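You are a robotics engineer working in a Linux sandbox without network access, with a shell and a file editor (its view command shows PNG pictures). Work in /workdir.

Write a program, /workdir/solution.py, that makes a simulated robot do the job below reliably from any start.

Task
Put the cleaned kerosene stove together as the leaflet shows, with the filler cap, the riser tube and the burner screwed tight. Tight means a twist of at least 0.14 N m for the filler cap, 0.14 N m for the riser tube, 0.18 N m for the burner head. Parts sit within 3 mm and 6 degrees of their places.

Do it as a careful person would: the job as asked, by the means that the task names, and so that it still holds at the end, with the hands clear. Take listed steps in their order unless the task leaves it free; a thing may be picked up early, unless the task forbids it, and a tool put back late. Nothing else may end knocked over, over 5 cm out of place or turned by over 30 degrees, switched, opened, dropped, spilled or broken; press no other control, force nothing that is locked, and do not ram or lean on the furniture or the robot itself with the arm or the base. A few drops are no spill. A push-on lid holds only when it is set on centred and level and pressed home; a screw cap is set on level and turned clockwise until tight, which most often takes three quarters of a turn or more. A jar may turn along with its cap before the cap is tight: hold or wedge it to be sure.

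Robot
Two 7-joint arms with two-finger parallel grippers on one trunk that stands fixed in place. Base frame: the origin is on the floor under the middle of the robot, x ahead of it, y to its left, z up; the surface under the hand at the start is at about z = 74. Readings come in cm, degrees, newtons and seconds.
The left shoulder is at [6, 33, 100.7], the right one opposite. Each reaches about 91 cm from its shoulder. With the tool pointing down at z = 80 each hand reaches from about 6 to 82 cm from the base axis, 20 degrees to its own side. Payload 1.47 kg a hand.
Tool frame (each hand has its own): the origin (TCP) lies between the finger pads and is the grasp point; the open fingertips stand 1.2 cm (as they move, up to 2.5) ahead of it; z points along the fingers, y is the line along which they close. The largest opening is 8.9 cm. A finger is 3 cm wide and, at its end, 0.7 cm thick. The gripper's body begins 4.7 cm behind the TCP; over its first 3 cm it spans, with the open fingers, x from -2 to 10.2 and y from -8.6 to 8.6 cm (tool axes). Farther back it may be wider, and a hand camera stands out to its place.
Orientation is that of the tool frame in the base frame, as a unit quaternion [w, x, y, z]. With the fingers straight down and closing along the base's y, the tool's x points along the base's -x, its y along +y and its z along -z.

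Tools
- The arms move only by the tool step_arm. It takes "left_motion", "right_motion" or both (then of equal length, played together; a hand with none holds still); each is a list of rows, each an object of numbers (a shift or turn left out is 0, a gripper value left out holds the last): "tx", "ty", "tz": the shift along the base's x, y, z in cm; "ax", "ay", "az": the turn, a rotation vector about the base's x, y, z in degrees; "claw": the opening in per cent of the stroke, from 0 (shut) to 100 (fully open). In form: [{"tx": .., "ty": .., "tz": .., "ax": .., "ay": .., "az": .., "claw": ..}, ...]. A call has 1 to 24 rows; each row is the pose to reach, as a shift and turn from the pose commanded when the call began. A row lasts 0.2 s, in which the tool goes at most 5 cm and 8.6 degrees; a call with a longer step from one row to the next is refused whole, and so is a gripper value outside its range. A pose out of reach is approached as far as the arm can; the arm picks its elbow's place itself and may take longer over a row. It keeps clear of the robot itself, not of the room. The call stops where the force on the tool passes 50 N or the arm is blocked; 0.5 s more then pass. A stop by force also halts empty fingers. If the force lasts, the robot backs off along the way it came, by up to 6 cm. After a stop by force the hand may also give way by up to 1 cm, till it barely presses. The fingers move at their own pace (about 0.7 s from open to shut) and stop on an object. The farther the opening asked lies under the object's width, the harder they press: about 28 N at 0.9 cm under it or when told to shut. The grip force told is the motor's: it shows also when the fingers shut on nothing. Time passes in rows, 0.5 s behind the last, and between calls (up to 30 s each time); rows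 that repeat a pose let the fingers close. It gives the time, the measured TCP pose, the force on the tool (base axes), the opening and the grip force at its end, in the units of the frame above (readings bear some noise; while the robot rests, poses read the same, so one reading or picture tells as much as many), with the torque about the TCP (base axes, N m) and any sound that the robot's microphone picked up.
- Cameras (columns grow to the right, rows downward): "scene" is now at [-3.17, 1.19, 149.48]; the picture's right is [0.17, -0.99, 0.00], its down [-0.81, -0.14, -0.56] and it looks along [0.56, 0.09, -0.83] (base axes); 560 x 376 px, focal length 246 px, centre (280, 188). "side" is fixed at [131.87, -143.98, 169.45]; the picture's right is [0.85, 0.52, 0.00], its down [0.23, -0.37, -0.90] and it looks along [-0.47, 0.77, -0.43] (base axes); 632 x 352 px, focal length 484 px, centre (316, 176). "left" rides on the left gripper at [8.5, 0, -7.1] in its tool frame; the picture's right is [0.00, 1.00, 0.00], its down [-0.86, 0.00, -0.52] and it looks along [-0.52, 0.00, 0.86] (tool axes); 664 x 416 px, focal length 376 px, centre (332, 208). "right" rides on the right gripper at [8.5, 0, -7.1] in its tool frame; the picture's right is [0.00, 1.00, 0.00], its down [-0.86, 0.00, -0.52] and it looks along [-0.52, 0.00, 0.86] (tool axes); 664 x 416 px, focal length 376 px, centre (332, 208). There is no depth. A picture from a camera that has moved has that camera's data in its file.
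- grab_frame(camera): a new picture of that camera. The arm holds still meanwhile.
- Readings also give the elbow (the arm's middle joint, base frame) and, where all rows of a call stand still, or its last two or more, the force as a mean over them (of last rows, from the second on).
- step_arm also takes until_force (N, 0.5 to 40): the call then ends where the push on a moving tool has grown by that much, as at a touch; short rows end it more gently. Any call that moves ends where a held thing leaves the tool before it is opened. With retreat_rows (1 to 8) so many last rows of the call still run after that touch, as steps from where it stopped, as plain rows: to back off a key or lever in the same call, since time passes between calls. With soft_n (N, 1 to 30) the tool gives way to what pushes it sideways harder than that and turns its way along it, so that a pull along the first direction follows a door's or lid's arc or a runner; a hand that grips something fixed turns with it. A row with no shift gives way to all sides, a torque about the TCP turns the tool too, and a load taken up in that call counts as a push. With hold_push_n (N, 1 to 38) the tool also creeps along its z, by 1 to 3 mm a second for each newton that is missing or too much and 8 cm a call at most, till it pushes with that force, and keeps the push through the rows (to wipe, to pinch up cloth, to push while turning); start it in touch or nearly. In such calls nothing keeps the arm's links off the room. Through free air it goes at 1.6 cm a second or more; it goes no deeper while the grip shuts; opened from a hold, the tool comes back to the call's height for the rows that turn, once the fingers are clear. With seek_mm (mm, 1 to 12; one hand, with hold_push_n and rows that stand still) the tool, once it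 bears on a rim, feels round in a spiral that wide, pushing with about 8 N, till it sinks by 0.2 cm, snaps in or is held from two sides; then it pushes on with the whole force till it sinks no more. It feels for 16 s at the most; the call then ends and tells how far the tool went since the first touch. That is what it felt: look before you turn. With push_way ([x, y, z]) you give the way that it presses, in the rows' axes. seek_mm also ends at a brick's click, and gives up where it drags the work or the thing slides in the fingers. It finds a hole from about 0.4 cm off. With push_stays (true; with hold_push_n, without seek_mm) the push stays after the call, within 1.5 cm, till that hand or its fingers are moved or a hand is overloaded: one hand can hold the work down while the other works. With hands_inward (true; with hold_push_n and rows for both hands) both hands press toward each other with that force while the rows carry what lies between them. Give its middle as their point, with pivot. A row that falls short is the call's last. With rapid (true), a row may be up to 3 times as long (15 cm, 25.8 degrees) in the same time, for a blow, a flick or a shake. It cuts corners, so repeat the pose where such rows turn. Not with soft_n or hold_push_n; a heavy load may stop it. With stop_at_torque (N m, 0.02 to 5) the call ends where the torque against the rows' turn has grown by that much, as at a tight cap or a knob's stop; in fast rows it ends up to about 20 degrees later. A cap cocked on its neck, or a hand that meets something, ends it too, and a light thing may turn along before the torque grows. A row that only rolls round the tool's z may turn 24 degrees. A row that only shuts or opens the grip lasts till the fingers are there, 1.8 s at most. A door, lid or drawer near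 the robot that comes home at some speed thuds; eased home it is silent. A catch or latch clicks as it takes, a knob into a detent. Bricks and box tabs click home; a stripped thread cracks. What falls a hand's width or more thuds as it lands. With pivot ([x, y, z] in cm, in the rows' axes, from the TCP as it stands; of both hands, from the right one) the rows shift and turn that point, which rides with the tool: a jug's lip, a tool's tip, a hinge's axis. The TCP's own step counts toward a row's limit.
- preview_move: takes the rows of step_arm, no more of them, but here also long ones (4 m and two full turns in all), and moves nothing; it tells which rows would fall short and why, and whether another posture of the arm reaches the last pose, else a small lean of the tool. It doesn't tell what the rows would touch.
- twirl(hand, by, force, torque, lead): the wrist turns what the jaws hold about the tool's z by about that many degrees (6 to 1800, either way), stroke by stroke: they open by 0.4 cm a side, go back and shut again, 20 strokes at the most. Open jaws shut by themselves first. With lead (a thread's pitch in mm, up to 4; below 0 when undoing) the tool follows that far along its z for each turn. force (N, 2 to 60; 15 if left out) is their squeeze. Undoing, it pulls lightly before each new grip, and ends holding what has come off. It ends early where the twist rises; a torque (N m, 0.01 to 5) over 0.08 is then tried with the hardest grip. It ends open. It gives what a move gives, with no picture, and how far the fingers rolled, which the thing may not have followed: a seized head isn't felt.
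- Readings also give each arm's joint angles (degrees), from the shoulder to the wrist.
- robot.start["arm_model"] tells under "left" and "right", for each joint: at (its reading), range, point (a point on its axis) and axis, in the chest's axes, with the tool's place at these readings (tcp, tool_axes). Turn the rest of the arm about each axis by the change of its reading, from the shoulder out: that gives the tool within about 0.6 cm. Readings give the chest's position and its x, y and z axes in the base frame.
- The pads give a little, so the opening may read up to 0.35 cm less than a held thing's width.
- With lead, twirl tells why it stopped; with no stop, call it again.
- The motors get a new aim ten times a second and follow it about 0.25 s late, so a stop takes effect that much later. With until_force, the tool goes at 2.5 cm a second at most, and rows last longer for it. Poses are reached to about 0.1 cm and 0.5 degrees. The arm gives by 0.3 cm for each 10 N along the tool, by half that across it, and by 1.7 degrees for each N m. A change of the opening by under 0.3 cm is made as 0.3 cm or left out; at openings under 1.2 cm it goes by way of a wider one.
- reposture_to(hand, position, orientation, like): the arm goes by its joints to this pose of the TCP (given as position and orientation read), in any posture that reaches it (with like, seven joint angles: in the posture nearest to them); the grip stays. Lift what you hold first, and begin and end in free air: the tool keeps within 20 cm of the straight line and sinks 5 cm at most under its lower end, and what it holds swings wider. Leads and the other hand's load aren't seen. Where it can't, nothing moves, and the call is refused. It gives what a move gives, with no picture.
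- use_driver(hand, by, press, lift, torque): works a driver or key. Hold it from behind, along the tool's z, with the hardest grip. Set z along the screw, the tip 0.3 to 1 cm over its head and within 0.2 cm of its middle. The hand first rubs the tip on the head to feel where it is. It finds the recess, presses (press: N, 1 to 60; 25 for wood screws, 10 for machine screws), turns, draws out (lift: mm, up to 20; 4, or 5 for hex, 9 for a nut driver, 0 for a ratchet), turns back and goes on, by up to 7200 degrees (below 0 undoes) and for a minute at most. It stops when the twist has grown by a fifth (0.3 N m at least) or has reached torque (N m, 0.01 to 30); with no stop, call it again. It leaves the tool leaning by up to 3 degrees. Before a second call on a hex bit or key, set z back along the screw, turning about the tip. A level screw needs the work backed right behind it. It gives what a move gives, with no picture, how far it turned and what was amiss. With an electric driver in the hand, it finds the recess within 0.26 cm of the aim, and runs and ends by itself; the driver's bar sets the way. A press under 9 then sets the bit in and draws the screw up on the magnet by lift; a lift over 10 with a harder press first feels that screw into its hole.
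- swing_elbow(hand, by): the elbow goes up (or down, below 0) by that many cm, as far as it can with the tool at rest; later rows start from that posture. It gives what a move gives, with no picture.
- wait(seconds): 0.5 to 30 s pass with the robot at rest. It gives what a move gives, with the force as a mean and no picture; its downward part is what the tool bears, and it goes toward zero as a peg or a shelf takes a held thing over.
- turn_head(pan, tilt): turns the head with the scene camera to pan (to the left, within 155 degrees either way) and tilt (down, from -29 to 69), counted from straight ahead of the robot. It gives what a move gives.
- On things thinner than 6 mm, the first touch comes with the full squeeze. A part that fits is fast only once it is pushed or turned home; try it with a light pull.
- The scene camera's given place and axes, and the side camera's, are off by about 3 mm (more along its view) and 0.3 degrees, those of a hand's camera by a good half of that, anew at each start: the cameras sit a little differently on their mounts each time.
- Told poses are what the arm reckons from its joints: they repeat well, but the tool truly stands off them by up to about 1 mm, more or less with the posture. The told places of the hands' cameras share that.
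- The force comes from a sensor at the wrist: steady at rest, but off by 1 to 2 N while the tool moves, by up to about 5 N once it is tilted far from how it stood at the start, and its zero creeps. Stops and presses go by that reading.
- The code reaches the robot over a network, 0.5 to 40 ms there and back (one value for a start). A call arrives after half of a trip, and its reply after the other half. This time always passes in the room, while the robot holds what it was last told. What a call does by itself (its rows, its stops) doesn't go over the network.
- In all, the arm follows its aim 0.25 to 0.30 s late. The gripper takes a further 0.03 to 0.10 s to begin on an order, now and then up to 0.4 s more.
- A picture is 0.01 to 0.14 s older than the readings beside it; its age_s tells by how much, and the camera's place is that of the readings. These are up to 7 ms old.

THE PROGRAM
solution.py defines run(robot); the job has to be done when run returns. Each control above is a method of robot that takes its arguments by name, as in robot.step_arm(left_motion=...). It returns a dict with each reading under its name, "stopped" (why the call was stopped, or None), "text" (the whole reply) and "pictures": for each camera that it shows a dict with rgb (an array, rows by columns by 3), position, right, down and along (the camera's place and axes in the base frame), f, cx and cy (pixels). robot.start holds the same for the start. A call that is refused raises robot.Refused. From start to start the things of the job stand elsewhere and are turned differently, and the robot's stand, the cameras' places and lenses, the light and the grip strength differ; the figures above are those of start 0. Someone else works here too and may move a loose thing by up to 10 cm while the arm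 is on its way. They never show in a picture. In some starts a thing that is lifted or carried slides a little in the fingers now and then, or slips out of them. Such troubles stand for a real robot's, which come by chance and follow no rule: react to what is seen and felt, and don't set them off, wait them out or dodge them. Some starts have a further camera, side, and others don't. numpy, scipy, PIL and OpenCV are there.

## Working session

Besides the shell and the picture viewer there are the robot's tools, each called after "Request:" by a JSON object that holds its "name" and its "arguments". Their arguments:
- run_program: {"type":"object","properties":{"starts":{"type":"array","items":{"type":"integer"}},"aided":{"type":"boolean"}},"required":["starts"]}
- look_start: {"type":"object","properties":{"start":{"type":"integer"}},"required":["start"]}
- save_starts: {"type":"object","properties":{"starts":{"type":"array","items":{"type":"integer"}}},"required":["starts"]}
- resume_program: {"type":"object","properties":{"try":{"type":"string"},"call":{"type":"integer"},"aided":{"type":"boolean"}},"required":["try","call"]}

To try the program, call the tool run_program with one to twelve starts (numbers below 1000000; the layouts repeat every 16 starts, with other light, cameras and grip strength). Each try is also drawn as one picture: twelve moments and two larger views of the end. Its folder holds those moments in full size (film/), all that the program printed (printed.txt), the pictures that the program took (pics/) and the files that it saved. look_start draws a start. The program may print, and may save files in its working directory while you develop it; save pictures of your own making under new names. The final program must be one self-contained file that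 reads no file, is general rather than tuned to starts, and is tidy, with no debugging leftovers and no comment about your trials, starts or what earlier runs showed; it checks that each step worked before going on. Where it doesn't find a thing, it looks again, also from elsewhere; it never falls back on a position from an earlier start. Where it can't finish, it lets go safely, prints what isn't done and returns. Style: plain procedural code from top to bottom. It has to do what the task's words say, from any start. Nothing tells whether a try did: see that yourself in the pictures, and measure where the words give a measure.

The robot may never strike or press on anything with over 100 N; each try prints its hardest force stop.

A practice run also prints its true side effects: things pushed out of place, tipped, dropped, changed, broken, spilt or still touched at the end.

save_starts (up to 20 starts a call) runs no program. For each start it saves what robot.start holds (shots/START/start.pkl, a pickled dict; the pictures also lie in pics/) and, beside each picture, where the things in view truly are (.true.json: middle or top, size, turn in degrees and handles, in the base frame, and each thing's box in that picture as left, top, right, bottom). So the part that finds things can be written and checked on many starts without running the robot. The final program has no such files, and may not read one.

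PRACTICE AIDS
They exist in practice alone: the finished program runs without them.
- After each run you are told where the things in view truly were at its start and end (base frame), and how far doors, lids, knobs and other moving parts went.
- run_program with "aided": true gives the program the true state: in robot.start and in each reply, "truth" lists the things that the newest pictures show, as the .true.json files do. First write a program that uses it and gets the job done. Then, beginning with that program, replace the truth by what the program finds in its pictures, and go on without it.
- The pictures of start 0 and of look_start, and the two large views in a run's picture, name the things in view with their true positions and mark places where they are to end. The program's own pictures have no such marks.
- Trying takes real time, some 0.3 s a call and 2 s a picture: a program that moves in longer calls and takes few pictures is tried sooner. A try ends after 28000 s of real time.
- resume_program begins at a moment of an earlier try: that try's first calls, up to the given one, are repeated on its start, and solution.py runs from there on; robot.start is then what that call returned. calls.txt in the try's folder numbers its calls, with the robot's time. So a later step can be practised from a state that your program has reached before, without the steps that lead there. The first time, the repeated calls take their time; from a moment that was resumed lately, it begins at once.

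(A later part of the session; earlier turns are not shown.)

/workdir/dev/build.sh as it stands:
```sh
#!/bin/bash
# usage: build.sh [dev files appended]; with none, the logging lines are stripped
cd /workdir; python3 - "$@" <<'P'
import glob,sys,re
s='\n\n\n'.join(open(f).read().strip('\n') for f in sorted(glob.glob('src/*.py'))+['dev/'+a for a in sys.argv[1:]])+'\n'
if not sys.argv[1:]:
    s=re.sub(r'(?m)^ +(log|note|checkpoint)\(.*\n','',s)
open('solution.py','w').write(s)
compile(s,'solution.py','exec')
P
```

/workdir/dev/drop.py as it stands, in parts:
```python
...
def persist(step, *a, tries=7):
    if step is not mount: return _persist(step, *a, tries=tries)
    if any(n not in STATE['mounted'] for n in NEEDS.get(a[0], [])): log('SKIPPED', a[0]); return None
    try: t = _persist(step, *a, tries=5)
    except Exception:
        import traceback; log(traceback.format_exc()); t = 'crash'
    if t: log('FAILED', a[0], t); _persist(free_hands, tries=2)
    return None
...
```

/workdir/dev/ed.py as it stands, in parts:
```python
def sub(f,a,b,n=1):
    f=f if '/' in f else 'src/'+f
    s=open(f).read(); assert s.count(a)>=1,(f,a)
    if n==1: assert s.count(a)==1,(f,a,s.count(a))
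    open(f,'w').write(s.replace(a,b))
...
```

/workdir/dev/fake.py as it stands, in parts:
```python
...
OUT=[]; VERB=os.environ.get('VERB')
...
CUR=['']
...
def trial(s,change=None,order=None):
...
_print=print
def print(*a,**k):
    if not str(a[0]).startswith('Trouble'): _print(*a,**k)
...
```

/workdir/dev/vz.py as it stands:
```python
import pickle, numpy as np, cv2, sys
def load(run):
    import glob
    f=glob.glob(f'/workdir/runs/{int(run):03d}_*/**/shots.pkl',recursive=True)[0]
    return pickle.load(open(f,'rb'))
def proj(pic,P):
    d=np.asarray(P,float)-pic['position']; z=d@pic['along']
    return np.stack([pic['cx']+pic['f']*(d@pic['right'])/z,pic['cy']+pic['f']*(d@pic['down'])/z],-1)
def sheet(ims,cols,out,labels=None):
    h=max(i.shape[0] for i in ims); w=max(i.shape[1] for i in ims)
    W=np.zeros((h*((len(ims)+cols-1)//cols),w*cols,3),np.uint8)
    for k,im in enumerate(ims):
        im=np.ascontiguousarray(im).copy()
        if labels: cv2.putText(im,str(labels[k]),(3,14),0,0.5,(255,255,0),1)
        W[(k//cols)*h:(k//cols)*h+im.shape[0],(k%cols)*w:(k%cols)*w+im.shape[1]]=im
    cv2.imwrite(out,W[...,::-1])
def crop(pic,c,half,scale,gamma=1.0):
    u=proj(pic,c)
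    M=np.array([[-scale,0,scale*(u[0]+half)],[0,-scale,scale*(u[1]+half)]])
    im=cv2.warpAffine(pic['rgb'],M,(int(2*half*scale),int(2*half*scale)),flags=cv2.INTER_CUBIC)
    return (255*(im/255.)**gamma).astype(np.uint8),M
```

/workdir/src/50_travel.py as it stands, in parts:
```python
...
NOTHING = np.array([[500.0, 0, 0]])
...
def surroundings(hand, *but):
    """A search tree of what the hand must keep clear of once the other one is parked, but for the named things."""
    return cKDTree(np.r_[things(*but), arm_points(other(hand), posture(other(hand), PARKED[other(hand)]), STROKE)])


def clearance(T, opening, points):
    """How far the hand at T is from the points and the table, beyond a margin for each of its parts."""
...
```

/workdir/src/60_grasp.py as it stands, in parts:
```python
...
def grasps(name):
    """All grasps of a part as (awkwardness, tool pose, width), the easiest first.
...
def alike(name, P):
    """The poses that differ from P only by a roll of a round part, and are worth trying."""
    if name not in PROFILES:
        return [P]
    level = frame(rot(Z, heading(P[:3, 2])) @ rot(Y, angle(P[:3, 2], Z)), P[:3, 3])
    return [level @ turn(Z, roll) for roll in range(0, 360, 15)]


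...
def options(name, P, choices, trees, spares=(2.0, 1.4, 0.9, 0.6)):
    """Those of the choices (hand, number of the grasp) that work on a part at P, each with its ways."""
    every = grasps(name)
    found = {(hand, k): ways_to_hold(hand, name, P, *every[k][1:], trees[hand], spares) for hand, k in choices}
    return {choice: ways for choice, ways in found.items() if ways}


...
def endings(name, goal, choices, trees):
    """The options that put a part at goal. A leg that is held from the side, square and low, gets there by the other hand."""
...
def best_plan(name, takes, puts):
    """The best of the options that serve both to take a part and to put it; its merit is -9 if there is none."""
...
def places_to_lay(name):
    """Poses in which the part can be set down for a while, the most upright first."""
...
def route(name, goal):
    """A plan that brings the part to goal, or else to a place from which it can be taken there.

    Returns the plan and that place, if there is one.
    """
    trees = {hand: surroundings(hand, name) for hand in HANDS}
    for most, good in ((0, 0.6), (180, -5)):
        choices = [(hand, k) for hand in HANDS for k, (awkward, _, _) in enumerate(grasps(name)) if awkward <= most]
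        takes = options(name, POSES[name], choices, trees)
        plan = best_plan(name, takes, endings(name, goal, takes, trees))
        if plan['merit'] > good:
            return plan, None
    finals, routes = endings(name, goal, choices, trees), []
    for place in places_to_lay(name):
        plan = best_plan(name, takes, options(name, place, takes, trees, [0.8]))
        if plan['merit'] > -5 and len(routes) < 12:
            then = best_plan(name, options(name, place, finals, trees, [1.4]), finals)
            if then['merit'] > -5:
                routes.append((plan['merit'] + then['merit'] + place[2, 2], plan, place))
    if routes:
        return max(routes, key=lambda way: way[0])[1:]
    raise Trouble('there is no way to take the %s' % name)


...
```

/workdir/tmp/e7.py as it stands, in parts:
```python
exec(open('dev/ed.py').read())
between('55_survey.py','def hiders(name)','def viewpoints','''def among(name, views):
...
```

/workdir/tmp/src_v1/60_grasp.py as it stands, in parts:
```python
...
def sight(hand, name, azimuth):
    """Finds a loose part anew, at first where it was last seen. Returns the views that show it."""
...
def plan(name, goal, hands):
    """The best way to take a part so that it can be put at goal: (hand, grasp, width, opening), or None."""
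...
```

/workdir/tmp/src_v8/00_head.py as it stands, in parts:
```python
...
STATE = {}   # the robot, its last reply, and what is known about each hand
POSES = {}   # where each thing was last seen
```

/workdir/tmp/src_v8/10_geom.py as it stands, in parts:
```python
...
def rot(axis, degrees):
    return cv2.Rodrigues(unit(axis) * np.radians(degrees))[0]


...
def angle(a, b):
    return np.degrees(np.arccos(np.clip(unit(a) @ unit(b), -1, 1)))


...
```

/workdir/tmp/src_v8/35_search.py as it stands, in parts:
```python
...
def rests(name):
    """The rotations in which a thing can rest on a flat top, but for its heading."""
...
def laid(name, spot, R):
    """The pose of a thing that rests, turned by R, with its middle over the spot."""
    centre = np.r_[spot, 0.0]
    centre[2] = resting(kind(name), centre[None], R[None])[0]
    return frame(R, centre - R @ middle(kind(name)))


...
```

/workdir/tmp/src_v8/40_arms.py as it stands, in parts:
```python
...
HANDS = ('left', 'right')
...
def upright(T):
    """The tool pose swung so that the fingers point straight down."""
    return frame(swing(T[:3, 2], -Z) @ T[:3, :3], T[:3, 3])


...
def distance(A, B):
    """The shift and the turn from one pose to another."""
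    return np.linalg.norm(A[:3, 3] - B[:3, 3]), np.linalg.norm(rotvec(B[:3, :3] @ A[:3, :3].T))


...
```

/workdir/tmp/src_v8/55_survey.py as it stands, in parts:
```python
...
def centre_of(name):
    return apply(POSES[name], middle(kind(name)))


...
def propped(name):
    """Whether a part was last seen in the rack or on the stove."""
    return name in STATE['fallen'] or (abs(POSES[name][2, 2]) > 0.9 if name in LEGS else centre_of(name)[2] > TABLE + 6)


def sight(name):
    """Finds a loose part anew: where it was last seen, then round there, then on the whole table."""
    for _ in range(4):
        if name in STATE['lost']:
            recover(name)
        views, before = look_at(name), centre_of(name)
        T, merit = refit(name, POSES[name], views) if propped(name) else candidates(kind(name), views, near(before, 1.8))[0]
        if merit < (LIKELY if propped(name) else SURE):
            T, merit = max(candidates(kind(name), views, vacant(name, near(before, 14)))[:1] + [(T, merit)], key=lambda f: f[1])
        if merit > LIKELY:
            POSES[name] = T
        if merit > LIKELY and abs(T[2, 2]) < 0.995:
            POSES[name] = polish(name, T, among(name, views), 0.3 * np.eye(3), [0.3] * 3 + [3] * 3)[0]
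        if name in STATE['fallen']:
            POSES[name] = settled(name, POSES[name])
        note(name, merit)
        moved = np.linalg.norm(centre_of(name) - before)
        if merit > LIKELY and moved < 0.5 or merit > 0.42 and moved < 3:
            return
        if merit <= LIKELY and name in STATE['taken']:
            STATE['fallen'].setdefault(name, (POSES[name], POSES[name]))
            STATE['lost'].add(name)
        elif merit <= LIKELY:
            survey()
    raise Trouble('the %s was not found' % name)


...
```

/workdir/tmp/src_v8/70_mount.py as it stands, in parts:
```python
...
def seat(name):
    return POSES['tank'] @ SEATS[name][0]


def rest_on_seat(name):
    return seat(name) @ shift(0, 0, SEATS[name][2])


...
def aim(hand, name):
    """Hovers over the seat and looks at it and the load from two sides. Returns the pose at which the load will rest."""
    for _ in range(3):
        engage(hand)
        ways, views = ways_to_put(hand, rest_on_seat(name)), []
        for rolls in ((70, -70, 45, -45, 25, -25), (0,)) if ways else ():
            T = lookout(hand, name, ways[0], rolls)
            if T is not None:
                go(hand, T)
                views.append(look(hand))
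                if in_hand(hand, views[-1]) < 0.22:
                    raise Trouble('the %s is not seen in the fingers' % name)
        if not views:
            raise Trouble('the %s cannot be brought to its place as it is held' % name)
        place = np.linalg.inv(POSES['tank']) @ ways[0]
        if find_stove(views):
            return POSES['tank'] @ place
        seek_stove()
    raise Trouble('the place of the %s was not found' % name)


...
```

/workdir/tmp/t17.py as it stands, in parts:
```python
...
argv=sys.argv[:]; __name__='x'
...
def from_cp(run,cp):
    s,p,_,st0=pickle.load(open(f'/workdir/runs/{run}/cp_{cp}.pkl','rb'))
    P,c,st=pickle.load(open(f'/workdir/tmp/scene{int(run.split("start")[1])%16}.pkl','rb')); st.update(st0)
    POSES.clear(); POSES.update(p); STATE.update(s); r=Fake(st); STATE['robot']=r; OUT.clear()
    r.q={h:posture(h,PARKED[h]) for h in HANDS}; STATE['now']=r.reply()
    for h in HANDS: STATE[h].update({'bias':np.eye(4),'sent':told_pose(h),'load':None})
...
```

```bash
cd /workdir && cat dev/fake.py && cat dev/dbg.py && cat tmp/t17.py && cat dev/drop.py
```

```text
# kinematic stand-in for the robot: tests planning and travel, with perfect perception
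exec(open('/workdir/dev/data.py').read())
import traceback, os
OUT=[]; VERB=os.environ.get('VERB')
def log(*a):
    if a[0] in ('TROUBLE',): OUT.append('\n   !! '+str(a[1]))
    if a[0]=='plan' and (a[2]<0.2 or a[-1] or VERB): OUT.append(f"[{CUR[0][:7]} {a[1][0]} m{a[2]} w{a[3]} t{a[6]} L{a[8]}{' VIA'*a[9]}]")
    if a[0]=='turning': OUT.append(f"<{a[2][0]}{a[4]}>")
def note(*a): pass
def checkpoint(*a): pass
CUR=['']
class Fake:
    class Refused(Exception): pass
    def __init__(s,st):
        s.start=st; s.q={h:np.array(st[h+'_joint angles'],float) for h in HANDS}; s.g={h:8.89 for h in HANDS}; s.w={h:0 for h in HANDS}; s.t=0; s.n=0; s.low={}
    def reply(s,stopped=None):
        r={'stopped':stopped,'text':'','time_s':s.t}; s.n+=1
        for h in HANDS:
            T=forward(h,s.q[h])[0]
            r.update({h+'_position':T[:3,3],h+'_orientation':np.roll(Rotation.from_matrix(T[:3,:3]).as_quat(),1),h+'_finger_gap':s.g[h],h+'_joint angles':s.q[h].copy(),h+'_force':np.zeros(3),h+'_wrist_torque':np.zeros(3)})
        return r
    def step_arm(s,left_motion=None,right_motion=None,**o):
        h='left' if left_motion else 'right'; rows=left_motion or right_motion; T0=forward(h,s.q[h])[0]; s.t+=.5+.2*len(rows)
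        assert len(rows)<=24
        for r in rows:
            T=frame(Rotation.from_rotvec([r['ax'],r['ay'],r['az']],degrees=True).as_matrix()@T0[:3,:3],T0[:3,3]+[r['tx'],r['ty'],r['tz']])
            q=inverse(h,T,s.q[h],0,0)
            if q is None: OUT.append(f'\n   ~~ row falls short {CUR[0]} {h} {T[:3,3].round()} {s.q[h].round()} '+' '.join(f.name for f in traceback.extract_stack()[-6:-3])); break
            s.q[h]=q
            if 'claw' in r: s.g[h]=max(r['claw']*STROKE/100,min(s.w[h],s.g[h]))
        if 'until_force' not in o and 'stop_at_torque' not in o and 'tank' in POSES:
            ot=arm_points(other(h),s.q[other(h)],s.g[other(h)])
            c=min(clearance(shift(0,0,50)@forward(h,s.q[h])[0],s.g[h],ot+50*Z)+1,arm_clearance(h,s.q[h],cKDTree(ot))+1)
            if c<1.1: OUT.append(f'\n   ~~ arms close {c:.1f} {CUR[0]} {h} {forward(h,s.q[h])[0][:3,3].round()} {forward(other(h),s.q[other(h)])[0][:3,3].round()} hand {clearance(forward(h,s.q[h])[0],s.g[h],ot):.1f} '+' '.join(f.name for f in traceback.extract_stack()[-8:-4]))
        return s.reply()
    def preview_move(s,**a): return {'text':''}
    def reposture_to(s,hand,position,orientation,like):
        P=np.array([forward(hand,s.q[hand]+(np.array(like)-s.q[hand])*t)[0][:3,3] for t in np.linspace(0,1,25)])
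        if cKDTree(np.linspace(P[0],P[-1],50)).query(P)[0].max()>20 or min(P[0,2],P[-1,2])-P[:,2].min()>5: OUT.append('\n  ~~ corridor')
        if like[3]>165: OUT.append(f'(q4 {like[3]:.0f} {CUR[0][:6]})')
        s.t+=1+np.abs(np.array(like)-s.q[hand]).max()/60; s.q[hand]=np.array(like); return s.reply()
def look(hand): return {'hiders':[],'T':tool(hand),'hand':hand,'tool':tool(hand)}
def in_hand(*a): return 1
def find_stove(*a): return True
def refit(name,T,views): return T,1
def polish(name,T,*a): return T,1
def candidates(name,views,spots): return [(POSES[CUR[0]],1)]
def among(name,views): return views
def survey():
    for h in HANDS: overview(h)
_take,_hold,_stroke,_letgo=take,hold_tank,stroke,let_go
def take(name,plan): STATE['robot'].w[plan['hand']]=plan['width']; _take(name,plan)
def hold_tank(hand,T,w): STATE['robot'].w[hand]=w; STATE['robot'].w[other(hand)]=GRIPS[CUR[0]][0][0]; _hold(hand,T,w)
def stroke(hand,span,pace,wanted):
    t,f=_stroke(hand,span,pace,wanted); return t,0.3*((np.linalg.inv(seat(CUR[0]))@POSES[CUR[0]])[2,3]<0.1)
def lower(hand,goal,force,beyond):
    move(hand,carry_to(hand,goal),until_force=3); return 0
_mount=mount
def mount(name): CUR[0]=name; _mount(name)
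def trial(s,change=None,order=None):
    global ORDER
    P,c,st=pickle.load(open(f'/workdir/tmp/scene{s}.pkl','rb'))
    POSES.clear(); POSES.update(P); OUT.clear(); r=Fake(st); t0=time.time()
    STATE.update(robot=r,clutter=np.r_[c,NOTHING],surveys=0,mounted=[],taken=set(),fallen={},lost=set(),tried=Counter(),engaged='right'); STATE['now']=r.reply()
    for h in HANDS: STATE[h]={'bias':np.eye(4),'mount':TOLD_MOUNT[h],'sent':told_pose(h),'missed':[],'load':None,'holds tank':False}
    for h in HANDS: move(h,shift(0,0,max(0,108-tool(h)[2,3]))@tool(h))
    if not order: survey()
    for name in ORDER:
        if order and name not in order:
            if ORDER.index(name)>ORDER.index(order[-1]): break
            POSES[name]=seat(name); STATE['mounted'].append(name); continue
        if change: change(name)
        if persist(mount,name,tries=3): OUT.append('\n   FAILED '+name); r.q={h:posture(h,PARKED[h]) for h in HANDS}; STATE['now']=r.reply(); [STATE[h].update({'load':None,'holds tank':False}) for h in HANDS]; POSES[name]=seat(name); STATE['mounted']=list(ORDER[:ORDER.index(name)+1])
    persist(clear_hands)
    return f'{s}: sim {r.t:.0f}s {r.n} calls cpu {time.time()-t0:.0f}s '+' '.join(OUT)
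_go=go
def go(hand,T,opening=None):
    try: _go(hand,T,opening)
    except Trouble as e:
        tree=cKDTree(obstacles(hand))
        r=exits(hand,tool(hand),gap(hand),tree,reading(hand,'joint angles')); f=exits(hand,T,opening or gap(hand),tree)
        g=lambda c:[(round(float(P[2,3]),1),round(float(room_at(hand,P,gap(hand),tree)),2),round(float(arm_clearance(hand,q,tree)),1)) for P,q in c]
        OUT.append(f"\n   GO FAIL {[x.name for x in traceback.extract_stack()[-4:-1]]} from {tool(hand)[:3,3].round(1)} {tool(hand)[:3,2].round(2)} {reading(hand,'joint angles').round()} to {T[:3,3].round(1)} {T[:3,2].round(2)} {posture(hand,T)}\n      rises {g(r)}\n      falls {g(f)}")
        raise
_print=print
def print(*a,**k):
    if not str(a[0]).startswith('Trouble'): _print(*a,**k)
if __name__=='__main__':
    for s in eval(sys.argv[1]): print(trial(s),flush=True)
# ---- development only: checkpoints, logging and overlays
import pickle, os, glob, time
np.set_printoptions(precision=2, suppress=True, linewidth=200)
DBG = {'calls': 0, 'views': [], 'n': 0, 'log': open('log.txt', 'w')}
def log(*a): print(*a, file=DBG['log'], flush=True)
def note(name, merit):
    log('  seen', name, round(float(merit), 2), apply(POSES[name], middle(kind(name))).round(2), 'tilt', round(angle(POSES[name][:3, 2], Z), 1), round(heading(POSES[name][:3, 0]), 1) if name not in PROFILES else '')
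def _flush():
    for k, v in DBG['views']:
        keep = {a: b for a, b in v.items() if isinstance(a, str) and a not in ('hiders', 'fresh', 'cues')}
        keep['rgb'] = cv2.imencode('.png', np.clip(v['rgb'] + .5, 0, 255).astype(np.uint8))[1]
        poses = dict(POSES)
        for h in HANDS:
            if STATE[h]['load'] and h == v['hand']: poses[STATE[h]['load']] = v['tool'] @ STATE[h]['grip']
        pickle.dump((keep, poses, v.get('load')), open('v%03d.pkl' % k, 'wb'))
    DBG['views'] = []
_call, _look = call, look
def call(control, **a):
    _flush()
    DBG['calls'] += 1
    try:
        return _call(control, **a)
    except STATE['robot'].Refused as e:
        DBG['calls'] -= 1; log('   REFUSED', control, str(e)[:150])
        if control == 'reposture_to':
            h = a['hand']; s = told_pose(h); R = Rotation.from_quat(np.roll(a['orientation'], -1)).as_matrix()
            why = STATE['robot'].preview_move(**{h + '_motion': [row(a['position'] - s[:3, 3], rotvec(R @ s[:3, :3].T))]})['text']
            log('      from', reading(h, 'joint angles').round(), 'to', np.round(a['like']), np.round(a['position'], 1), R[:, 2], why[:260])
        control = None; raise
    finally:
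        if control:
            r = STATE['now']
            h = a.get('hand') or ('left' if 'left_motion' in a else 'right')
            opts = {k: v for k, v in a.items() if k not in ('hand', 'left_motion', 'right_motion', 'position', 'orientation', 'like', 'push_way')}
            log('%d %s %s %s p%s f%s m%s g%.2f/%.0f %s' % (DBG['calls'], control[:4], h[0], opts or '', reading(h, 'position'), reading(h, 'force').round(1), reading(h, 'wrist_torque'), gap(h), reading(h, 'grasp_force'), (r['stopped'] or '')[:90]), *([reading(h, 'joint angles').round(), 'asked', np.round(a['like'])] if 'like' in a and np.abs(reading(h, 'joint angles') - a['like']).max() > 15 else []))
            if 'seek_mm' in a or 'sound' in r['text'] or 'heard' in r['text']: log('     TEXT', [l for l in r['text'].split('\n') if not l.startswith(('left_', 'right_', 'chest', 'head', 'time'))])
def look(hand):
    _flush()
    v = _look(hand); DBG['calls'] += 1; v['gap'] = gap(hand); v['load'] = STATE[hand]['load']
    DBG['views'].append((DBG['calls'], v)); log(DBG['calls'], 'look', hand)
    return v
def checkpoint(label):
    _flush()
    log('== checkpoint', label, 'call', DBG['calls'], 't', STATE['now']['time_s'], time.strftime('%H:%M:%S'))
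    pickle.dump(({k: v for k, v in STATE.items() if k not in ('robot', 'now', 'overview')}, POSES, DBG['calls'], {k: STATE['robot'].start[k] for k in ('arm_model', 'chest position')}), open('cp_%s.pkl' % label.replace(' ', '_'), 'wb'))
def begin(robot, cp):
    STATE.update(robot=robot, now=robot.start)
    s, p, DBG['calls'], st = pickle.load(open(glob.glob('/workdir/runs/' + cp)[0], 'rb'))
    STATE.update(s); POSES.update(p)
    for k in st: robot.start.setdefault(k, st[k])
_run = run
def run(robot):
    try: _run(robot)
    finally: _flush()
_roll = roll
def roll(hand, degrees, pace, **o):
    try: return _roll(hand, degrees, pace, **o)
    except STATE['robot'].Refused: return _roll(hand, degrees, 8.4, **o)
import sys
argv=sys.argv[:]; __name__='x'
exec(open('/workdir/dev/fake.py').read())
def from_cp(run,cp):
    s,p,_,st0=pickle.load(open(f'/workdir/runs/{run}/cp_{cp}.pkl','rb'))
    P,c,st=pickle.load(open(f'/workdir/tmp/scene{int(run.split("start")[1])%16}.pkl','rb')); st.update(st0)
    POSES.clear(); POSES.update(p); STATE.update(s); r=Fake(st); STATE['robot']=r; OUT.clear()
    r.q={h:posture(h,PARKED[h]) for h in HANDS}; STATE['now']=r.reply()
    for h in HANDS: STATE[h].update({'bias':np.eye(4),'sent':told_pose(h),'load':None})
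_rb=roundabout
def roundabout(h,a,b,t):
    t0=time.time(); w=_rb(h,a,b,t); OUT.append(f"\n RB {time.time()-t0:.1f}s "+(" ".join(f"{P[:3,3].round()}{q.round()}" for P,q in w) if w else "None")); return w
if argv[1:]:
    from_cp(argv[1],argv[2]); VERB=1
    print(persist(mount,argv[3],tries=3),' '.join(OUT))
# ---- development only: lets parts fall on purpose, to try the recovery
import random
DROP = {}
TRUE_NAME = lambda n: 'stove leg' if n in LEGS else n
def _fall(hand, phase):
    name = STATE[hand]['load']
    if not name or DROP.get(name) != phase: return
    DROP[name] = None
    STATE['fallen'][name] = POSES[name], tool(hand) @ STATE[hand]['grip']; STATE['lost'].add(name); STATE[hand]['load'] = None
    log('DROP', name, phase, apply(STATE['fallen'][name][1], middle(kind(name))))
    play(hand, [row(opening=gap(hand) + 1.6)] * 7)
    raise Trouble('the %s slipped out of the fingers' % name)
_take, _jump, _in_hand, _lower, _locate, _look2 = take, jump, in_hand, lower, locate, look
def take(name, plan):
    _take(name, plan); _fall(plan['hand'], 'lift')
def jump(hand, T, q, *a):
    if not a and DROP.get(STATE[hand]['load']) == 'carry' and distance(tool(hand), T)[0] > 8:
        q0 = reading(hand, 'joint angles'); m = q0 + (q - q0) * random.uniform(0.3, 0.85)
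        if _jump(hand, forward(hand, m)[0], m): _fall(hand, 'carry')
    return _jump(hand, T, q, *a)
def in_hand(hand, view):
    s = _in_hand(hand, view)
    if random.random() < 0.6: _fall(hand, 'hover')
    return s
def lower(hand, *a):
    _fall(hand, 'hover'); _fall(hand, 'carry')
    return _lower(hand, *a)
TRUTH = {}
class _Spy:
    def __init__(s, r): s.r = r
    def __getattr__(s, k): return getattr(s.r, k)
    def grab_frame(s, **a):
        r = s.r.grab_frame(**a)
        for t in r.get('truth') or []:
            TRUTH[t['name'], tuple(np.round(np.array(t['centre']) / 1.5)) if t['name'] == 'stove leg' else 0] = t
        return r
_recover = recover
def recover(name):
    TRUTH.clear()
    try: _recover(name)
    finally:
        T = POSES[name]; c = centre_of(name); known = [centre_of(l) for l in LEGS if l != name]
        ts = [t for t in TRUTH.values() if t['name'] == TRUE_NAME(name) and (name not in LEGS or min(np.linalg.norm(k - t['centre']) for k in known) > 1)]
        log('LOCATED', name, name not in STATE['lost'], c, round(angle(T[:3, 2], Z)), 'true', [(t['centre'], t['tilt'], round(float(np.linalg.norm(c - t['centre'])), 1)) for t in ts])
def _pack(v):
    d = {a: b for a, b in v.items() if isinstance(a, str) and a not in ('hiders', 'fresh', 'cues')}
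    d['rgb'] = cv2.imencode('.png', np.clip(v['rgb'] + .5, 0, 255).astype(np.uint8))[1]
    return d
def locate(name, views, spot):
    pickle.dump({'name': name, 'views': [_pack(v) for v in views], 'before': [_pack(v) for v in STATE['overview']] if len(views) > 2 else [], 'spot': spot,
                 'poses': dict(POSES), 'truth': list(TRUTH.values()), 'fallen': STATE['fallen'][name],
                 'state': {k: v for k, v in STATE.items() if k not in ('robot', 'now', 'overview')},
                 'start': {k: STATE['robot'].start[k] for k in ('arm_model', 'chest position')}}, open('drop%04d.pkl' % DBG['calls'], 'wb'))
    T, m = _locate(name, views, spot)
    log('  locate', len(views), apply(T, middle(kind(name))).round(1), round(float(m), 2))
    return T, m
NEEDS = {'spirit cup': ['riser tube'], 'burner head': ['riser tube'], 'flame ring': ['burner head'], 'flame cap': ['burner head'], 'pan ring': list(LEGS)}
_persist, _run2 = persist, run
def persist(step, *a, tries=7):
    if step is not mount: return _persist(step, *a, tries=tries)
    if any(n not in STATE['mounted'] for n in NEEDS.get(a[0], [])): log('SKIPPED', a[0]); return None
    try: t = _persist(step, *a, tries=5)
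    except Exception:
        import traceback; log(traceback.format_exc()); t = 'crash'
    if t: log('FAILED', a[0], t); _persist(free_hands, tries=2)
    return None
def run(robot):
    random.seed(str(robot.start['left_position']) + str(robot.start['pictures']['left']['rgb'].sum()))
    for name in ORDER:
        if random.random() < {'pan ring': 1, 'riser tube': 0.4, 'burner head': 0.5}.get(name, 0.6):
            DROP[name] = random.choice(['lift', 'carry', 'hover', 'hover'])
    log('DROPS', DROP)
    _run2(_Spy(robot))
```

```bash
cd /workdir && export OMP_NUM_THREADS=1 && dev/build.sh dbg.py && (time timeout 550 python3 dev/fake.py "[1,3]" 2>&1 | tail -30)
```

```text
real	9m10.006s
user	9m9.447s
sys	0m0.219s
```

```bash
cd /workdir && export OMP_NUM_THREADS=1 && head -20 dev/data.py && cat > tmp/hang.py <<'E'
import faulthandler,sys
faulthandler.dump_traceback_later(45,repeat=True)
__name__='x'
exec(open('/workdir/dev/fake.py').read())
print(trial(1),flush=True)
E
timeout 100 python3 tmp/hang.py 2>&1 | head -60; ps aux --sort=-%cpu | head -5
```

```text
import sys; sys.path.insert(0,'/workdir/dev')
import numpy as np, cv2, pickle, glob, json, time
from vz import sheet
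np.set_printoptions(precision=2,suppress=True,linewidth=170)
for f in sorted(glob.glob('/workdir/src/*.py')): exec(compile(open(f).read(),f,'exec'))
def survey_views(s):
    f=sorted(glob.glob(f'/workdir/runs/009_start{s}/views.pkl')+glob.glob(f'/workdir/runs/010_start{s}/views.pkl'))[0]
    V=pickle.load(open(f,'rb'))
    if isinstance(V,tuple): V=V[0]
    for v in V: v['rgb']=v['rgb'].astype(np.float32); v['cues']={}; v['fresh']=np.ones_like(v['rgb'][...,0])
    return V
def true_things(s):
    th={}
    for f in sorted(glob.glob(f'/workdir/shots/{s%16}/pics/*.true.json')):
        for t in json.load(open(f))['things']: th[(t['name'],tuple(t['centre']))]=t
    return list(th.values())
def overlay(view,items,c=None,half=None,scale=3,gamma=0.7,spacing=3):
    pts=[outline({**view,'hiders':view['hiders']+[o for o in items if o[1] is not T and len(o[0]['V'])>100 and view.get('mutual')]},s,T,spacing) for s,T in items]
    allp=np.vstack([p[1] for p in pts]+[np.zeros((0,2))])
    if len(allp)==0: allp=np.array([[332,208.]])
Timeout (0:00:45)!
Thread 0x00007f77f1f29780 (most recent call first):
  File "/workdir/src/40_arms.py", line 63 in forward
  File "/workdir/src/40_arms.py", line 79 in inverse
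  File "/workdir/src/40_arms.py", line 103 in posture
  File "/workdir/src/50_travel.py", line 88 in ease
  File "/workdir/src/60_grasp.py", line 66 in ways_to_hold
  File "/workdir/src/60_grasp.py", line 77 in options
  File "/workdir/src/60_grasp.py", line 94 in endings
  File "/workdir/src/60_grasp.py", line 152 in route
  File "/workdir/src/70_mount.py", line 211 in pick_up
  File "/workdir/src/70_mount.py", line 225 in mount
  File "<string>", line 59 in mount
  File "/workdir/src/80_run.py", line 20 in persist
  File "<string>", line 73 in trial
  File "/workdir/tmp/hang.py", line 5 in <module>
Timeout (0:00:45)!
Thread 0x00007f77f1f29780 (most recent call first):
  File "/workdir/src/50_travel.py", line 46 in clearance
  File "/workdir/src/50_travel.py", line 87 in <genexpr>
  File "/workdir/src/50_travel.py", line 87 in ease
  File "/workdir/src/60_grasp.py", line 66 in ways_to_hold
  File "/workdir/src/60_grasp.py", line 77 in options
  File "/workdir/src/60_grasp.py", line 154 in route
  File "/workdir/src/70_mount.py", line 211 in pick_up
  File "/workdir/src/70_mount.py", line 225 in mount
  File "<string>", line 59 in mount
  File "/workdir/src/80_run.py", line 20 in persist
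  File "<string>", line 73 in trial
  File "/workdir/tmp/hang.py", line 5 in <module>
USER       PID %CPU %MEM    VSZ   RSS TTY      STAT START   TIME COMMAND
root      8975  0.3  0.0      0     0 ?        I    00:58   0:20 [kdamond.0]
root         1  0.3  0.3  67208 14208 ?        S<Ll Dec29   2:51 /process_api --firecracker-init --addr 0.0.0.0:2024 --max-ws-buffer-size 32768 --block-local-connections --log-vsock-port 5002 --control-vsock-port 5001 --listen-vsock-port 2024 --tcp-readiness-only --auth-required
root      9284  0.0  0.0      0     0 ?        I    01:45   0:00 [kworker/0:0-events_power_efficient]
```

```bash
cd /workdir && export OMP_NUM_THREADS=1 && cat > tmp/hang.py <<'E'
import sys
__name__='x'
exec(open('/workdir/dev/fake.py').read())
t00=time.time()
def log(*a):
    if a[0] in ('TROUBLE','plan','turning'): _print(round(time.time()-t00),CUR[0],*a[:8],flush=True)
print(trial(1),flush=True)
E
timeout 150 python3 tmp/hang.py 2>&1 | head -60
```

```text
4 filler cap plan right 0.8 2.86 4.9 tilt 0 lean
9 filler cap turning 1.01 right 137 180 [33.48 -4.47 79.66] [ 0.48  0.31 -0.82] 1.2
27 pump plunger plan right 0.61 2.38 4.4 tilt 20 lean
87 riser tube plan right 0.08 2.64 4.6 tilt 17 lean
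```

```bash
cd /workdir && export OMP_NUM_THREADS=1 && sed -i 's/^t00=/import faulthandler; faulthandler.dump_traceback_later(130,repeat=True)\nt00=/' tmp/hang.py && timeout 400 python3 tmp/hang.py 2>&1 | head -80; python3 -m timeit -s "import numpy as np; a=np.eye(3)" "a@a"
```

```text
5 filler cap plan right 0.8 2.86 4.9 tilt 0 lean
10 filler cap turning 1.01 right 137 180 [33.48 -4.47 79.66] [ 0.48  0.31 -0.82] 1.2
28 pump plunger plan right 0.61 2.38 4.4 tilt 20 lean
90 riser tube plan right 0.08 2.64 4.6 tilt 17 lean
Timeout (0:02:10)!
Thread 0x00007f100f2c9780 (most recent call first):
  File "/workdir/src/50_travel.py", line 46 in clearance
  File "/workdir/src/50_travel.py", line 87 in <genexpr>
  File "/workdir/src/50_travel.py", line 87 in ease
  File "/workdir/src/60_grasp.py", line 66 in ways_to_hold
  File "/workdir/src/60_grasp.py", line 77 in options
  File "/workdir/src/60_grasp.py", line 154 in route
  File "/workdir/src/70_mount.py", line 211 in pick_up
  File "/workdir/src/70_mount.py", line 225 in mount
  File "<string>", line 59 in mount
  File "/workdir/src/80_run.py", line 20 in persist
  File "<string>", line 73 in trial
  File "/workdir/tmp/hang.py", line 8 in <module>
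177 riser tube plan right 0.26 4.69 6.7 tilt 0 lean
Timeout (0:02:10)!
Thread 0x00007f100f2c9780 (most recent call first):
  File "/workdir/src/50_travel.py", line 46 in clearance
  File "/workdir/src/50_travel.py", line 87 in <genexpr>
  File "/workdir/src/50_travel.py", line 87 in ease
  File "/workdir/src/60_grasp.py", line 66 in ways_to_hold
  File "/workdir/src/60_grasp.py", line 77 in options
  File "/workdir/src/60_grasp.py", line 154 in route
  File "/workdir/src/70_mount.py", line 211 in pick_up
  File "/workdir/src/70_mount.py", line 225 in mount
  File "<string>", line 59 in mount
  File "/workdir/src/80_run.py", line 20 in persist
  File "<string>", line 73 in trial
  File "/workdir/tmp/hang.py", line 8 in <module>
263 riser tube plan left 0.27 4.69 6.7 tilt 0 lean
264 riser tube TROUBLE the riser tube could not be turned the right way up
328 riser tube plan left 0.2 2.64 4.6 tilt 0 lean
Timeout (0:02:10)!
Thread 0x00007f100f2c9780 (most recent call first):
  File "/workdir/src/40_arms.py", line 64 in forward
  File "/workdir/src/40_arms.py", line 79 in inverse
  File "/workdir/src/40_arms.py", line 103 in posture
  File "/workdir/src/60_grasp.py", line 60 in can_lift
  File "/workdir/src/60_grasp.py", line 68 in ways_to_hold
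  File "/workdir/src/60_grasp.py", line 77 in options
  File "/workdir/src/60_grasp.py", line 154 in route
  File "/workdir/src/70_mount.py", line 211 in pick_up
  File "/workdir/src/70_mount.py", line 225 in mount
  File "<string>", line 59 in mount
  File "/workdir/src/80_run.py", line 20 in persist
  File "<string>", line 73 in trial
  File "/workdir/tmp/hang.py", line 8 in <module>
500000 loops, best of 5: 793 nsec per loop
```

```bash
cd /workdir && export OMP_NUM_THREADS=1 && cat > tmp/hang.py <<'E'
import sys
__name__='x'
exec(open('/workdir/dev/fake.py').read())
t00=time.time()
def log(*a):
    if a[0] in ('TROUBLE','plan','turning'): _print(round(time.time()-t00),CUR[0],*a,flush=True)
_route=route
def route(name,goal):
    if name=='riser tube':
        _print('pose',POSES[name][:3,3],POSES[name][:3,2],'goal',goal[:3,3],'tank',POSES['tank'][:3,3])
        trees={h:surroundings(h,name) for h in HANDS}
        ch=[(h,k) for h in HANDS for k in range(len(grasps(name)))]
        _print([ (k,g[0],g[2]) for k,g in enumerate(grasps(name))])
        _print('takes',{c:round(float(w[0][0]),2) for c,w in options(name,POSES[name],ch,trees).items()})
        _print('puts',{c:round(float(w[0][0]),2) for c,w in endings(name,goal,ch,trees).items()})
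        _print({n:np.round(distance(POSES[n],seat(n)),2) for n in STATE['mounted']})
        sys.exit()
    return _route(name,goal)
print(trial(1),flush=True)
E
timeout 200 python3 tmp/hang.py 2>&1 | head -60; ls runs | grep -E "start(1|17|49|129)$"; grep -h -A1 "^plan\|checkpoint" runs/025_start*/log.txt | grep -E "^plan" | head -5; diff tmp/src_v8/60_grasp.py src/60_grasp.py | head -120
```

```text
6 filler cap plan right 0.8 2.86 4.9 tilt 0 lean 0 False
12 filler cap turning 1.01 right 137 180 [33.48 -4.47 79.66] [ 0.48  0.31 -0.82] 1.2
33 pump plunger plan right 0.61 2.38 4.4 tilt 20 lean 20 False
pose [ 36.46 -43.29  75.58] [-0.95  0.28 -0.12] goal [43.1   1.64 83.09] tank [43.09  1.63 74.26]
[(0, 0, 2.64), (1, 35, 2.64), (2, 35, 2.64), (3, 45, 2.64), (4, 45, 2.64), (5, 55, 2.64), (6, 55, 2.64), (7, 65, 2.64), (8, 65, 2.64), (9, 75, 2.64), (10, 75, 2.64), (11, 90, 2.64), (12, 90, 2.64), (13, 90, np.float64(4.69)), (14, 160, 2.64), (15, 160, 2.64)]
takes {('right', 11): 0.1, ('right', 12): -0.03, ('right', 13): -0.07}
puts {('left', 0): 0.33, ('left', 1): 0.25, ('left', 2): 0.2, ('left', 3): 0.19, ('left', 4): 0.18, ('left', 5): 0.05, ('left', 6): 0.05, ('left', 7): -0.24, ('left', 8): -0.2, ('left', 9): -0.4, ('left', 10): -0.32, ('left', 14): 0.33, ('left', 15): 0.34, ('right', 0): 0.33, ('right', 1): 0.24, ('right', 2): 0.19, ('right', 3): 0.19, ('right', 4): 0.19, ('right', 5): 0.04, ('right', 6): 0.05, ('right', 7): -0.21, ('right', 8): -0.2, ('right', 9): -0.33, ('right', 10): -0.51, ('right', 14): 0.32, ('right', 15): 0.33}
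{'filler cap': array([0., 0.]), 'pump plunger': array([ 0. , 15.1])}
010_start1
025_start17
027_start49
032_start129
plan right 0.8 2.86 4.9 tilt 0 lean 0 False
plan right 0.61 2.38 4.4 tilt 20 lean 20 False
plan right -0.06 2.64 4.6 tilt 17 lean 90 True
plan left 0.13 2.64 4.6 tilt 34 lean 55 False
plan left 0.78 5.38 7.4 tilt 1 lean 0 False
257,259c257,258
< def lower(hand, goal, force):
<     """Lowers the load along the goal's axis till it meets the force. Returns how far it is above the goal."""
<     beyond = 0.15 if STATE[hand]['load'] == 'pan ring' else 0.6
---
> def lower(hand, goal, force, beyond):
>     """Lowers the load along the goal's axis till it meets the force or is so far beyond. Returns its height above the goal."""
266c265,268
<     """Lowers a long part into its hole, trying a little aside as long as it meets the rim. Returns whether it went in."""
---
>     """Lowers a long part into its hole, trying a little aside as long as it meets the rim. Returns whether it went in.
> 
>     A part that meets no bottom has gone past the hole.
>     """
270c272
<         height = lower(hand, aside, 3)
---
>         height = lower(hand, aside, 3, 1.2)
272,274c274,276
<             height = lower(hand, aside, 8)
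<         if height <= 0.6:
<             return True
---
>             height = lower(hand, aside, 8, 1.2)
>         if height < entry - 1:
>             return -1 < height < entry - 2
279a282
>     beyond = 0.15 if STATE[hand]['load'] == 'pan ring' else 0.6
281c284
<     if lower(hand, goal, 7) > 0.22:
---
>     if lower(hand, goal, 7, beyond) > 0.22:
285c288
<     return height <= 0.22 or lower(hand, goal @ shift(x, y, 0), 7) <= 0.22
---
>     return height <= 0.22 or lower(hand, goal @ shift(x, y, 0), 7, beyond) <= 0.22
```

```bash
cd /workdir && export OMP_NUM_THREADS=1 && python3 - <<'E'
s=open('dev/fake.py').read()
s=s.replace("_mount=mount\n","""_lay=lay_down
def lay_down(hand,places):
    name=STATE[hand]['load']; _lay(hand,places)
    if not propped(name): POSES[name]=laid(name,centre_of(name)[:2],POSES[name][:3,:3])
_mount=mount
""")
open('dev/fake.py','w').write(s)
E
(timeout 560 python3 dev/fake.py "[1]" > tmp/f1.txt 2>&1 &) 
cat > tmp/t18.py <<'E'
import sys
sys.argv=sys.argv[:1]
exec(open('/workdir/tmp/t17.py').read())
from_cp('032_start130','done_flame_ring')
name='flame cap'
print(POSES[name][:3,3], [round(angle(r[2],Z)) for r in rests(name)])
POSES[name]=laid(name,[62.6,-2.6],rot(Y,180))
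trees={h:surroundings(h,name) for h in HANDS}
ch=[(h,k) for h in HANDS for k in range(len(grasps(name)))]
print([(k,g[0],float(g[2])) for k,g in enumerate(grasps(name))])
print('takes',{c:round(float(w[0][0]),2) for c,w in options(name,POSES[name],ch,trees).items()})
print('puts',{c:round(float(w[0][0]),2) for c,w in endings(name,rest_on_seat(name),ch,trees).items()})
print({n:centre_of(n).round(1) for n in POSES})
print(len(places_to_lay(name)), {round(angle(P[:3,2],Z)) for P in places_to_lay(name)})
E
timeout 300 python3 tmp/t18.py; grep -n "flame cap" runs/032_start130/log.txt | tail -30
```

```text
[ 40.34 -22.98  74.79] [0, 115, 180]
[(0, 0, 2.36), (1, 30, 3.38), (2, 30, 3.38), (3, 50, 3.38), (4, 50, 3.38), (5, 65, 3.38), (6, 65, 3.38), (7, 90, 3.38), (8, 90, 3.38), (9, 90, 2.31), (10, 125, 3.38), (11, 125, 3.38), (12, 150, 3.38), (13, 150, 3.38), (14, 160, 2.36), (15, 160, 2.36)]
takes {('left', 12): 0.01, ('left', 13): 0.02, ('right', 12): 0.02, ('right', 13): -0.6}
puts {('left', 0): 0.21, ('left', 14): 0.21, ('left', 15): 0.22, ('right', 0): 0.17, ('right', 14): 0.16, ('right', 15): 0.17}
{'rack': array([45.8, 32.6, 75.8]), 'board': array([ 46.6, -20. ,  74.7]), 'tank': array([47.1,  9.3, 79.4]), 'pan ring': array([ 54. , -20. ,  76.3]), 'first leg': array([48.5, 30.9, 84.2]), 'second leg': array([43. , 30.3, 84.2]), 'third leg': array([37.6, 29.8, 84.2]), 'filler cap': array([48.9,  3.6, 82.2]), 'spirit cup': array([47. ,  9.3, 86.4]), 'burner head': array([47. ,  9.3, 88.6]), 'riser tube': array([47. ,  9.3, 84.8]), 'flame cap': array([62.6, -2.6, 75.2]), 'flame ring': array([47. ,  9.3, 90.5]), 'pump plunger': array([38.2, 11.1, 83.8])}
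45 {0, 115}
1:DROPS {'pump plunger': 'hover', 'flame cap': 'carry', 'first leg': 'lift', 'pan ring': 'lift'}
36:  seen flame cap 0.63 [ 40.34 -22.98  75.95] tilt 0.0 
728:  seen flame cap 0.65 [ 40.3  -22.87  76.01] tilt 0.1 
737:took flame cap True 2.28 2.36 [-0.02  0.   -0.03]
740:DROP flame cap carry [48.26 -7.26 90.94]
743:TROUBLE the flame cap slipped out of the fingers
794:LOCATED flame cap True [62.6  -2.55 75.35] 176 true [([62.6, -2.6, 75.1], 180, 0.3)]
799:  seen flame cap 0.45 [62.57 -2.55 75.16] tilt 180.0 
800:TROUBLE there is no way to take the flame cap
805:  seen flame cap 0.45 [62.57 -2.55 75.16] tilt 180.0 
806:TROUBLE there is no way to take the flame cap
811:  seen flame cap 0.47 [62.58 -2.54 75.16] tilt 180.0 
812:TROUBLE there is no way to take the flame cap
817:  seen flame cap 0.45 [62.56 -2.55 75.16] tilt 180.0 
818:TROUBLE there is no way to take the flame cap
819:FAILED flame cap there is no way to take the flame cap
```

```bash
cd /workdir && export OMP_NUM_THREADS=1 && python3 - <<'E'
exec(open('dev/ed.py').read())
sub('src/60_grasp.py','''    """A plan that brings the part to goal, or else to a place from which it can be taken there.
''','''    """A plan that brings the part to goal, or else to a place from which it can be taken there, or where it is at least more upright.
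''')
sub('src/60_grasp.py','''        plan = best_plan(name, takes, options(name, place, takes, trees, [0.8]))
        if plan['merit'] > -5 and len(routes) < 12:
            then = best_plan(name, options(name, place, finals, trees, [1.4]), finals)
            if then['merit'] > -5:
                routes.append((plan['merit'] + then['merit'] + place[2, 2], plan, place))
''','''        plan = best_plan(name, takes, options(name, place, takes, trees, [0.8]))
        if plan['merit'] > -5:
            then = best_plan(name, options(name, place, finals, trees, [1.4]), finals)
            if then['merit'] > -5 or place[2, 2] > POSES[name][2, 2] + 0.4:
                routes.append((plan['merit'] + then['merit'] + place[2, 2], plan, place))
        if len(routes) == 12:
            break
''')
sub('src/70_mount.py','''    for _ in range(3):
        sight(name)''','''    for _ in range(4):
        sight(name)''')
E
cat > tmp/t18.py <<'E'
import sys
sys.argv=sys.argv[:1]
exec(open('/workdir/tmp/t17.py').read())
from_cp('032_start130','done_flame_ring')
name='flame cap'; VERB=1
POSES[name]=laid(name,[62.6,-2.6],rot(Y,180))
t0=time.time()
print(persist(mount,name,tries=2),' '.join(OUT),time.time()-t0)
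E
timeout 500 python3 tmp/t18.py; cat tmp/f1.txt
```

```text
there is no way to take the flame cap [flame c r m-0.24 w3.38 t30 L150 VIA] 
   !! there is no way to take the flame cap 
   !! there is no way to take the flame cap 143.0972421169281
1: sim 714s 431 calls cpu 159s <r180> [riser t r m0.08 w2.64 t17 L90 VIA] [riser t l m0.16 w2.64 t35 L55] <r180> <r180>
```

```bash
cd /workdir && export OMP_NUM_THREADS=1 && cat > tmp/t18.py <<'E'
import sys
sys.argv=sys.argv[:1]
exec(open('/workdir/tmp/t17.py').read())
from_cp('032_start130','done_flame_ring')
name='flame cap'
trees={h:surroundings(h,name) for h in HANDS}
ch=[(h,k) for h in HANDS for k in range(len(grasps(name)))]
pl=places_to_lay(name)
for P in pl[:5]:
    print(P[:3,3],'upright puts',{c:round(float(w[0][0]),2) for c,w in options(name,P,ch,trees,[0.8]).items()})
for P in pl[5:21:3]:
    print(P[:3,3],P[:3,2],'takes',{c:round(float(w[0][0]),2) for c,w in options(name,P,ch,trees).items()})
for k,(a,G,w) in enumerate(grasps(name)):
    print(k,a,[round(max(clearance(Q@G,w,NOTHING) for Q in alike(name,laid(name,[62,-2],R))),2) for R in rests(name)])
E
timeout 500 python3 tmp/t18.py
```

```text
[ 35.2 -23.2  74.8] upright puts {('left', 0): 0.24, ('left', 1): -0.06, ('left', 2): -0.08, ('left', 14): 0.24, ('left', 15): 0.25, ('right', 0): 0.24, ('right', 1): 0.08, ('right', 2): -0.12, ('right', 14): 0.27, ('right', 15): 0.21}
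[ 35.2 -16.   74.8] upright puts {('left', 0): 0.28, ('left', 1): -0.01, ('left', 2): -0.07, ('left', 14): 0.28, ('left', 15): 0.29, ('right', 0): 0.31, ('right', 1): 0.09, ('right', 2): -0.1, ('right', 14): 0.32, ('right', 15): 0.3}
[ 32.  -29.6  74.8] upright puts {('left', 0): 0.2, ('left', 1): -0.05, ('left', 2): -0.05, ('left', 14): 0.2, ('left', 15): 0.21, ('right', 0): -0.06, ('right', 1): 0.14, ('right', 2): -0.1, ('right', 14): 0.02, ('right', 15): -0.09}
[38.4 -9.6 74.8] upright puts {('left', 0): 0.3, ('left', 1): 0.01, ('left', 2): -0.03, ('left', 14): 0.3, ('left', 15): 0.31, ('right', 0): 0.35, ('right', 1): 0.1, ('right', 2): -0.02, ('right', 14): 0.35, ('right', 15): 0.34}
[30.4 -4.8 74. ] upright puts {('left', 0): 0.34, ('left', 14): 0.33, ('left', 15): 0.34, ('right', 0): 0.3, ('right', 14): 0.31, ('right', 15): 0.3}
[ 34.15 -23.2   76.75] [ 0.91  0.   -0.42] takes {('left', 7): 0.19, ('left', 8): 0.31, ('left', 9): -0.15, ('left', 10): 0.3, ('left', 11): 0.34, ('right', 5): -0.24, ('right', 7): 0.09, ('right', 8): 0.44, ('right', 9): 0.12, ('right', 10): 0.15, ('right', 11): 0.26}
[ 35.94 -23.94  76.75] [-0.64  0.64 -0.42] takes {('left', 5): -0.03, ('left', 7): 0.0, ('left', 8): -0.16, ('left', 9): -0.33, ('left', 10): 0.35, ('left', 11): 0.1, ('right', 5): -0.21, ('right', 7): 0.2, ('right', 8): 0.3, ('right', 9): -0.22, ('right', 10): 0.47, ('right', 11): 0.37, ('right', 12): 0.39, ('right', 13): 0.14}
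[ 35.2  -22.15  76.75] [-0.   -0.91 -0.42] takes {('left', 10): 0.17, ('left', 11): 0.36, ('left', 12): -0.12, ('left', 13): -0.13, ('right', 5): -0.22, ('right', 7): 0.26, ('right', 8): 0.37, ('right', 9): 0.08, ('right', 10): 0.46, ('right', 11): 0.4, ('right', 12): 0.35, ('right', 13): 0.12}
[ 34.46 -16.74  76.75] [ 0.64  0.64 -0.42] takes {('left', 7): 0.3, ('left', 8): 0.35, ('left', 9): -0.23, ('left', 10): 0.39, ('left', 11): 0.33, ('right', 7): 0.1, ('right', 8): 0.44, ('right', 9): 0.06, ('right', 10): 0.21, ('right', 11): 0.33}
[ 36.25 -16.    76.75] [-0.91  0.   -0.42] takes {('left', 7): 0.32, ('left', 8): 0.34, ('left', 9): 0.03, ('left', 10): 0.39, ('left', 11): 0.3, ('left', 13): 0.08, ('right', 5): -0.19, ('right', 7): 0.08, ('right', 8): 0.11, ('right', 9): -0.98, ('right', 10): 0.47, ('right', 11): 0.32, ('right', 13): 0.03}
[ 34.46 -15.26  76.75] [ 0.64 -0.64 -0.42] takes {('left', 7): 0.06, ('left', 8): 0.36, ('left', 9): -0.0, ('left', 10): 0.14, ('left', 11): 0.35, ('left', 12): -0.22, ('left', 13): -0.01, ('right', 5): -0.14, ('right', 7): 0.26, ('right', 8): 0.44, ('right', 9): 0.12, ('right', 10): 0.43, ('right', 11): 0.44, ('right', 12): 0.31, ('right', 13): 0.13}
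0 0 [np.float64(1.25), np.float64(-17.05), np.float64(-30.74)]
1 30 [np.float64(-0.03), np.float64(-3.0), np.float64(-28.5)]
2 30 [np.float64(-0.03), np.float64(-8.9), np.float64(-28.5)]
3 50 [np.float64(-2.61), np.float64(-0.14), np.float64(-23.05)]
4 50 [np.float64(-0.38), np.float64(-5.37), np.float64(-23.05)]
5 65 [np.float64(-5.76), np.float64(0.01), np.float64(-17.08)]
6 65 [np.float64(-0.53), np.float64(-2.22), np.float64(-17.08)]
7 90 [np.float64(-10.0), np.float64(0.46), np.float64(-4.79)]
8 90 [np.float64(-4.9), np.float64(0.46), np.float64(-9.89)]
9 90 [np.float64(-5.24), np.float64(0.22), np.float64(-5.24)]
10 125 [np.float64(-21.33), np.float64(0.82), np.float64(-0.33)]
11 125 [np.float64(-21.33), np.float64(0.82), np.float64(-3.58)]
12 150 [np.float64(-28.61), np.float64(0.25), np.float64(0.08)]
13 150 [np.float64(-28.61), np.float64(0.25), np.float64(0.08)]
14 160 [np.float64(1.25), np.float64(-16.24), np.float64(-30.74)]
15 160 [np.float64(1.25), np.float64(-16.24), np.float64(-30.74)]
```

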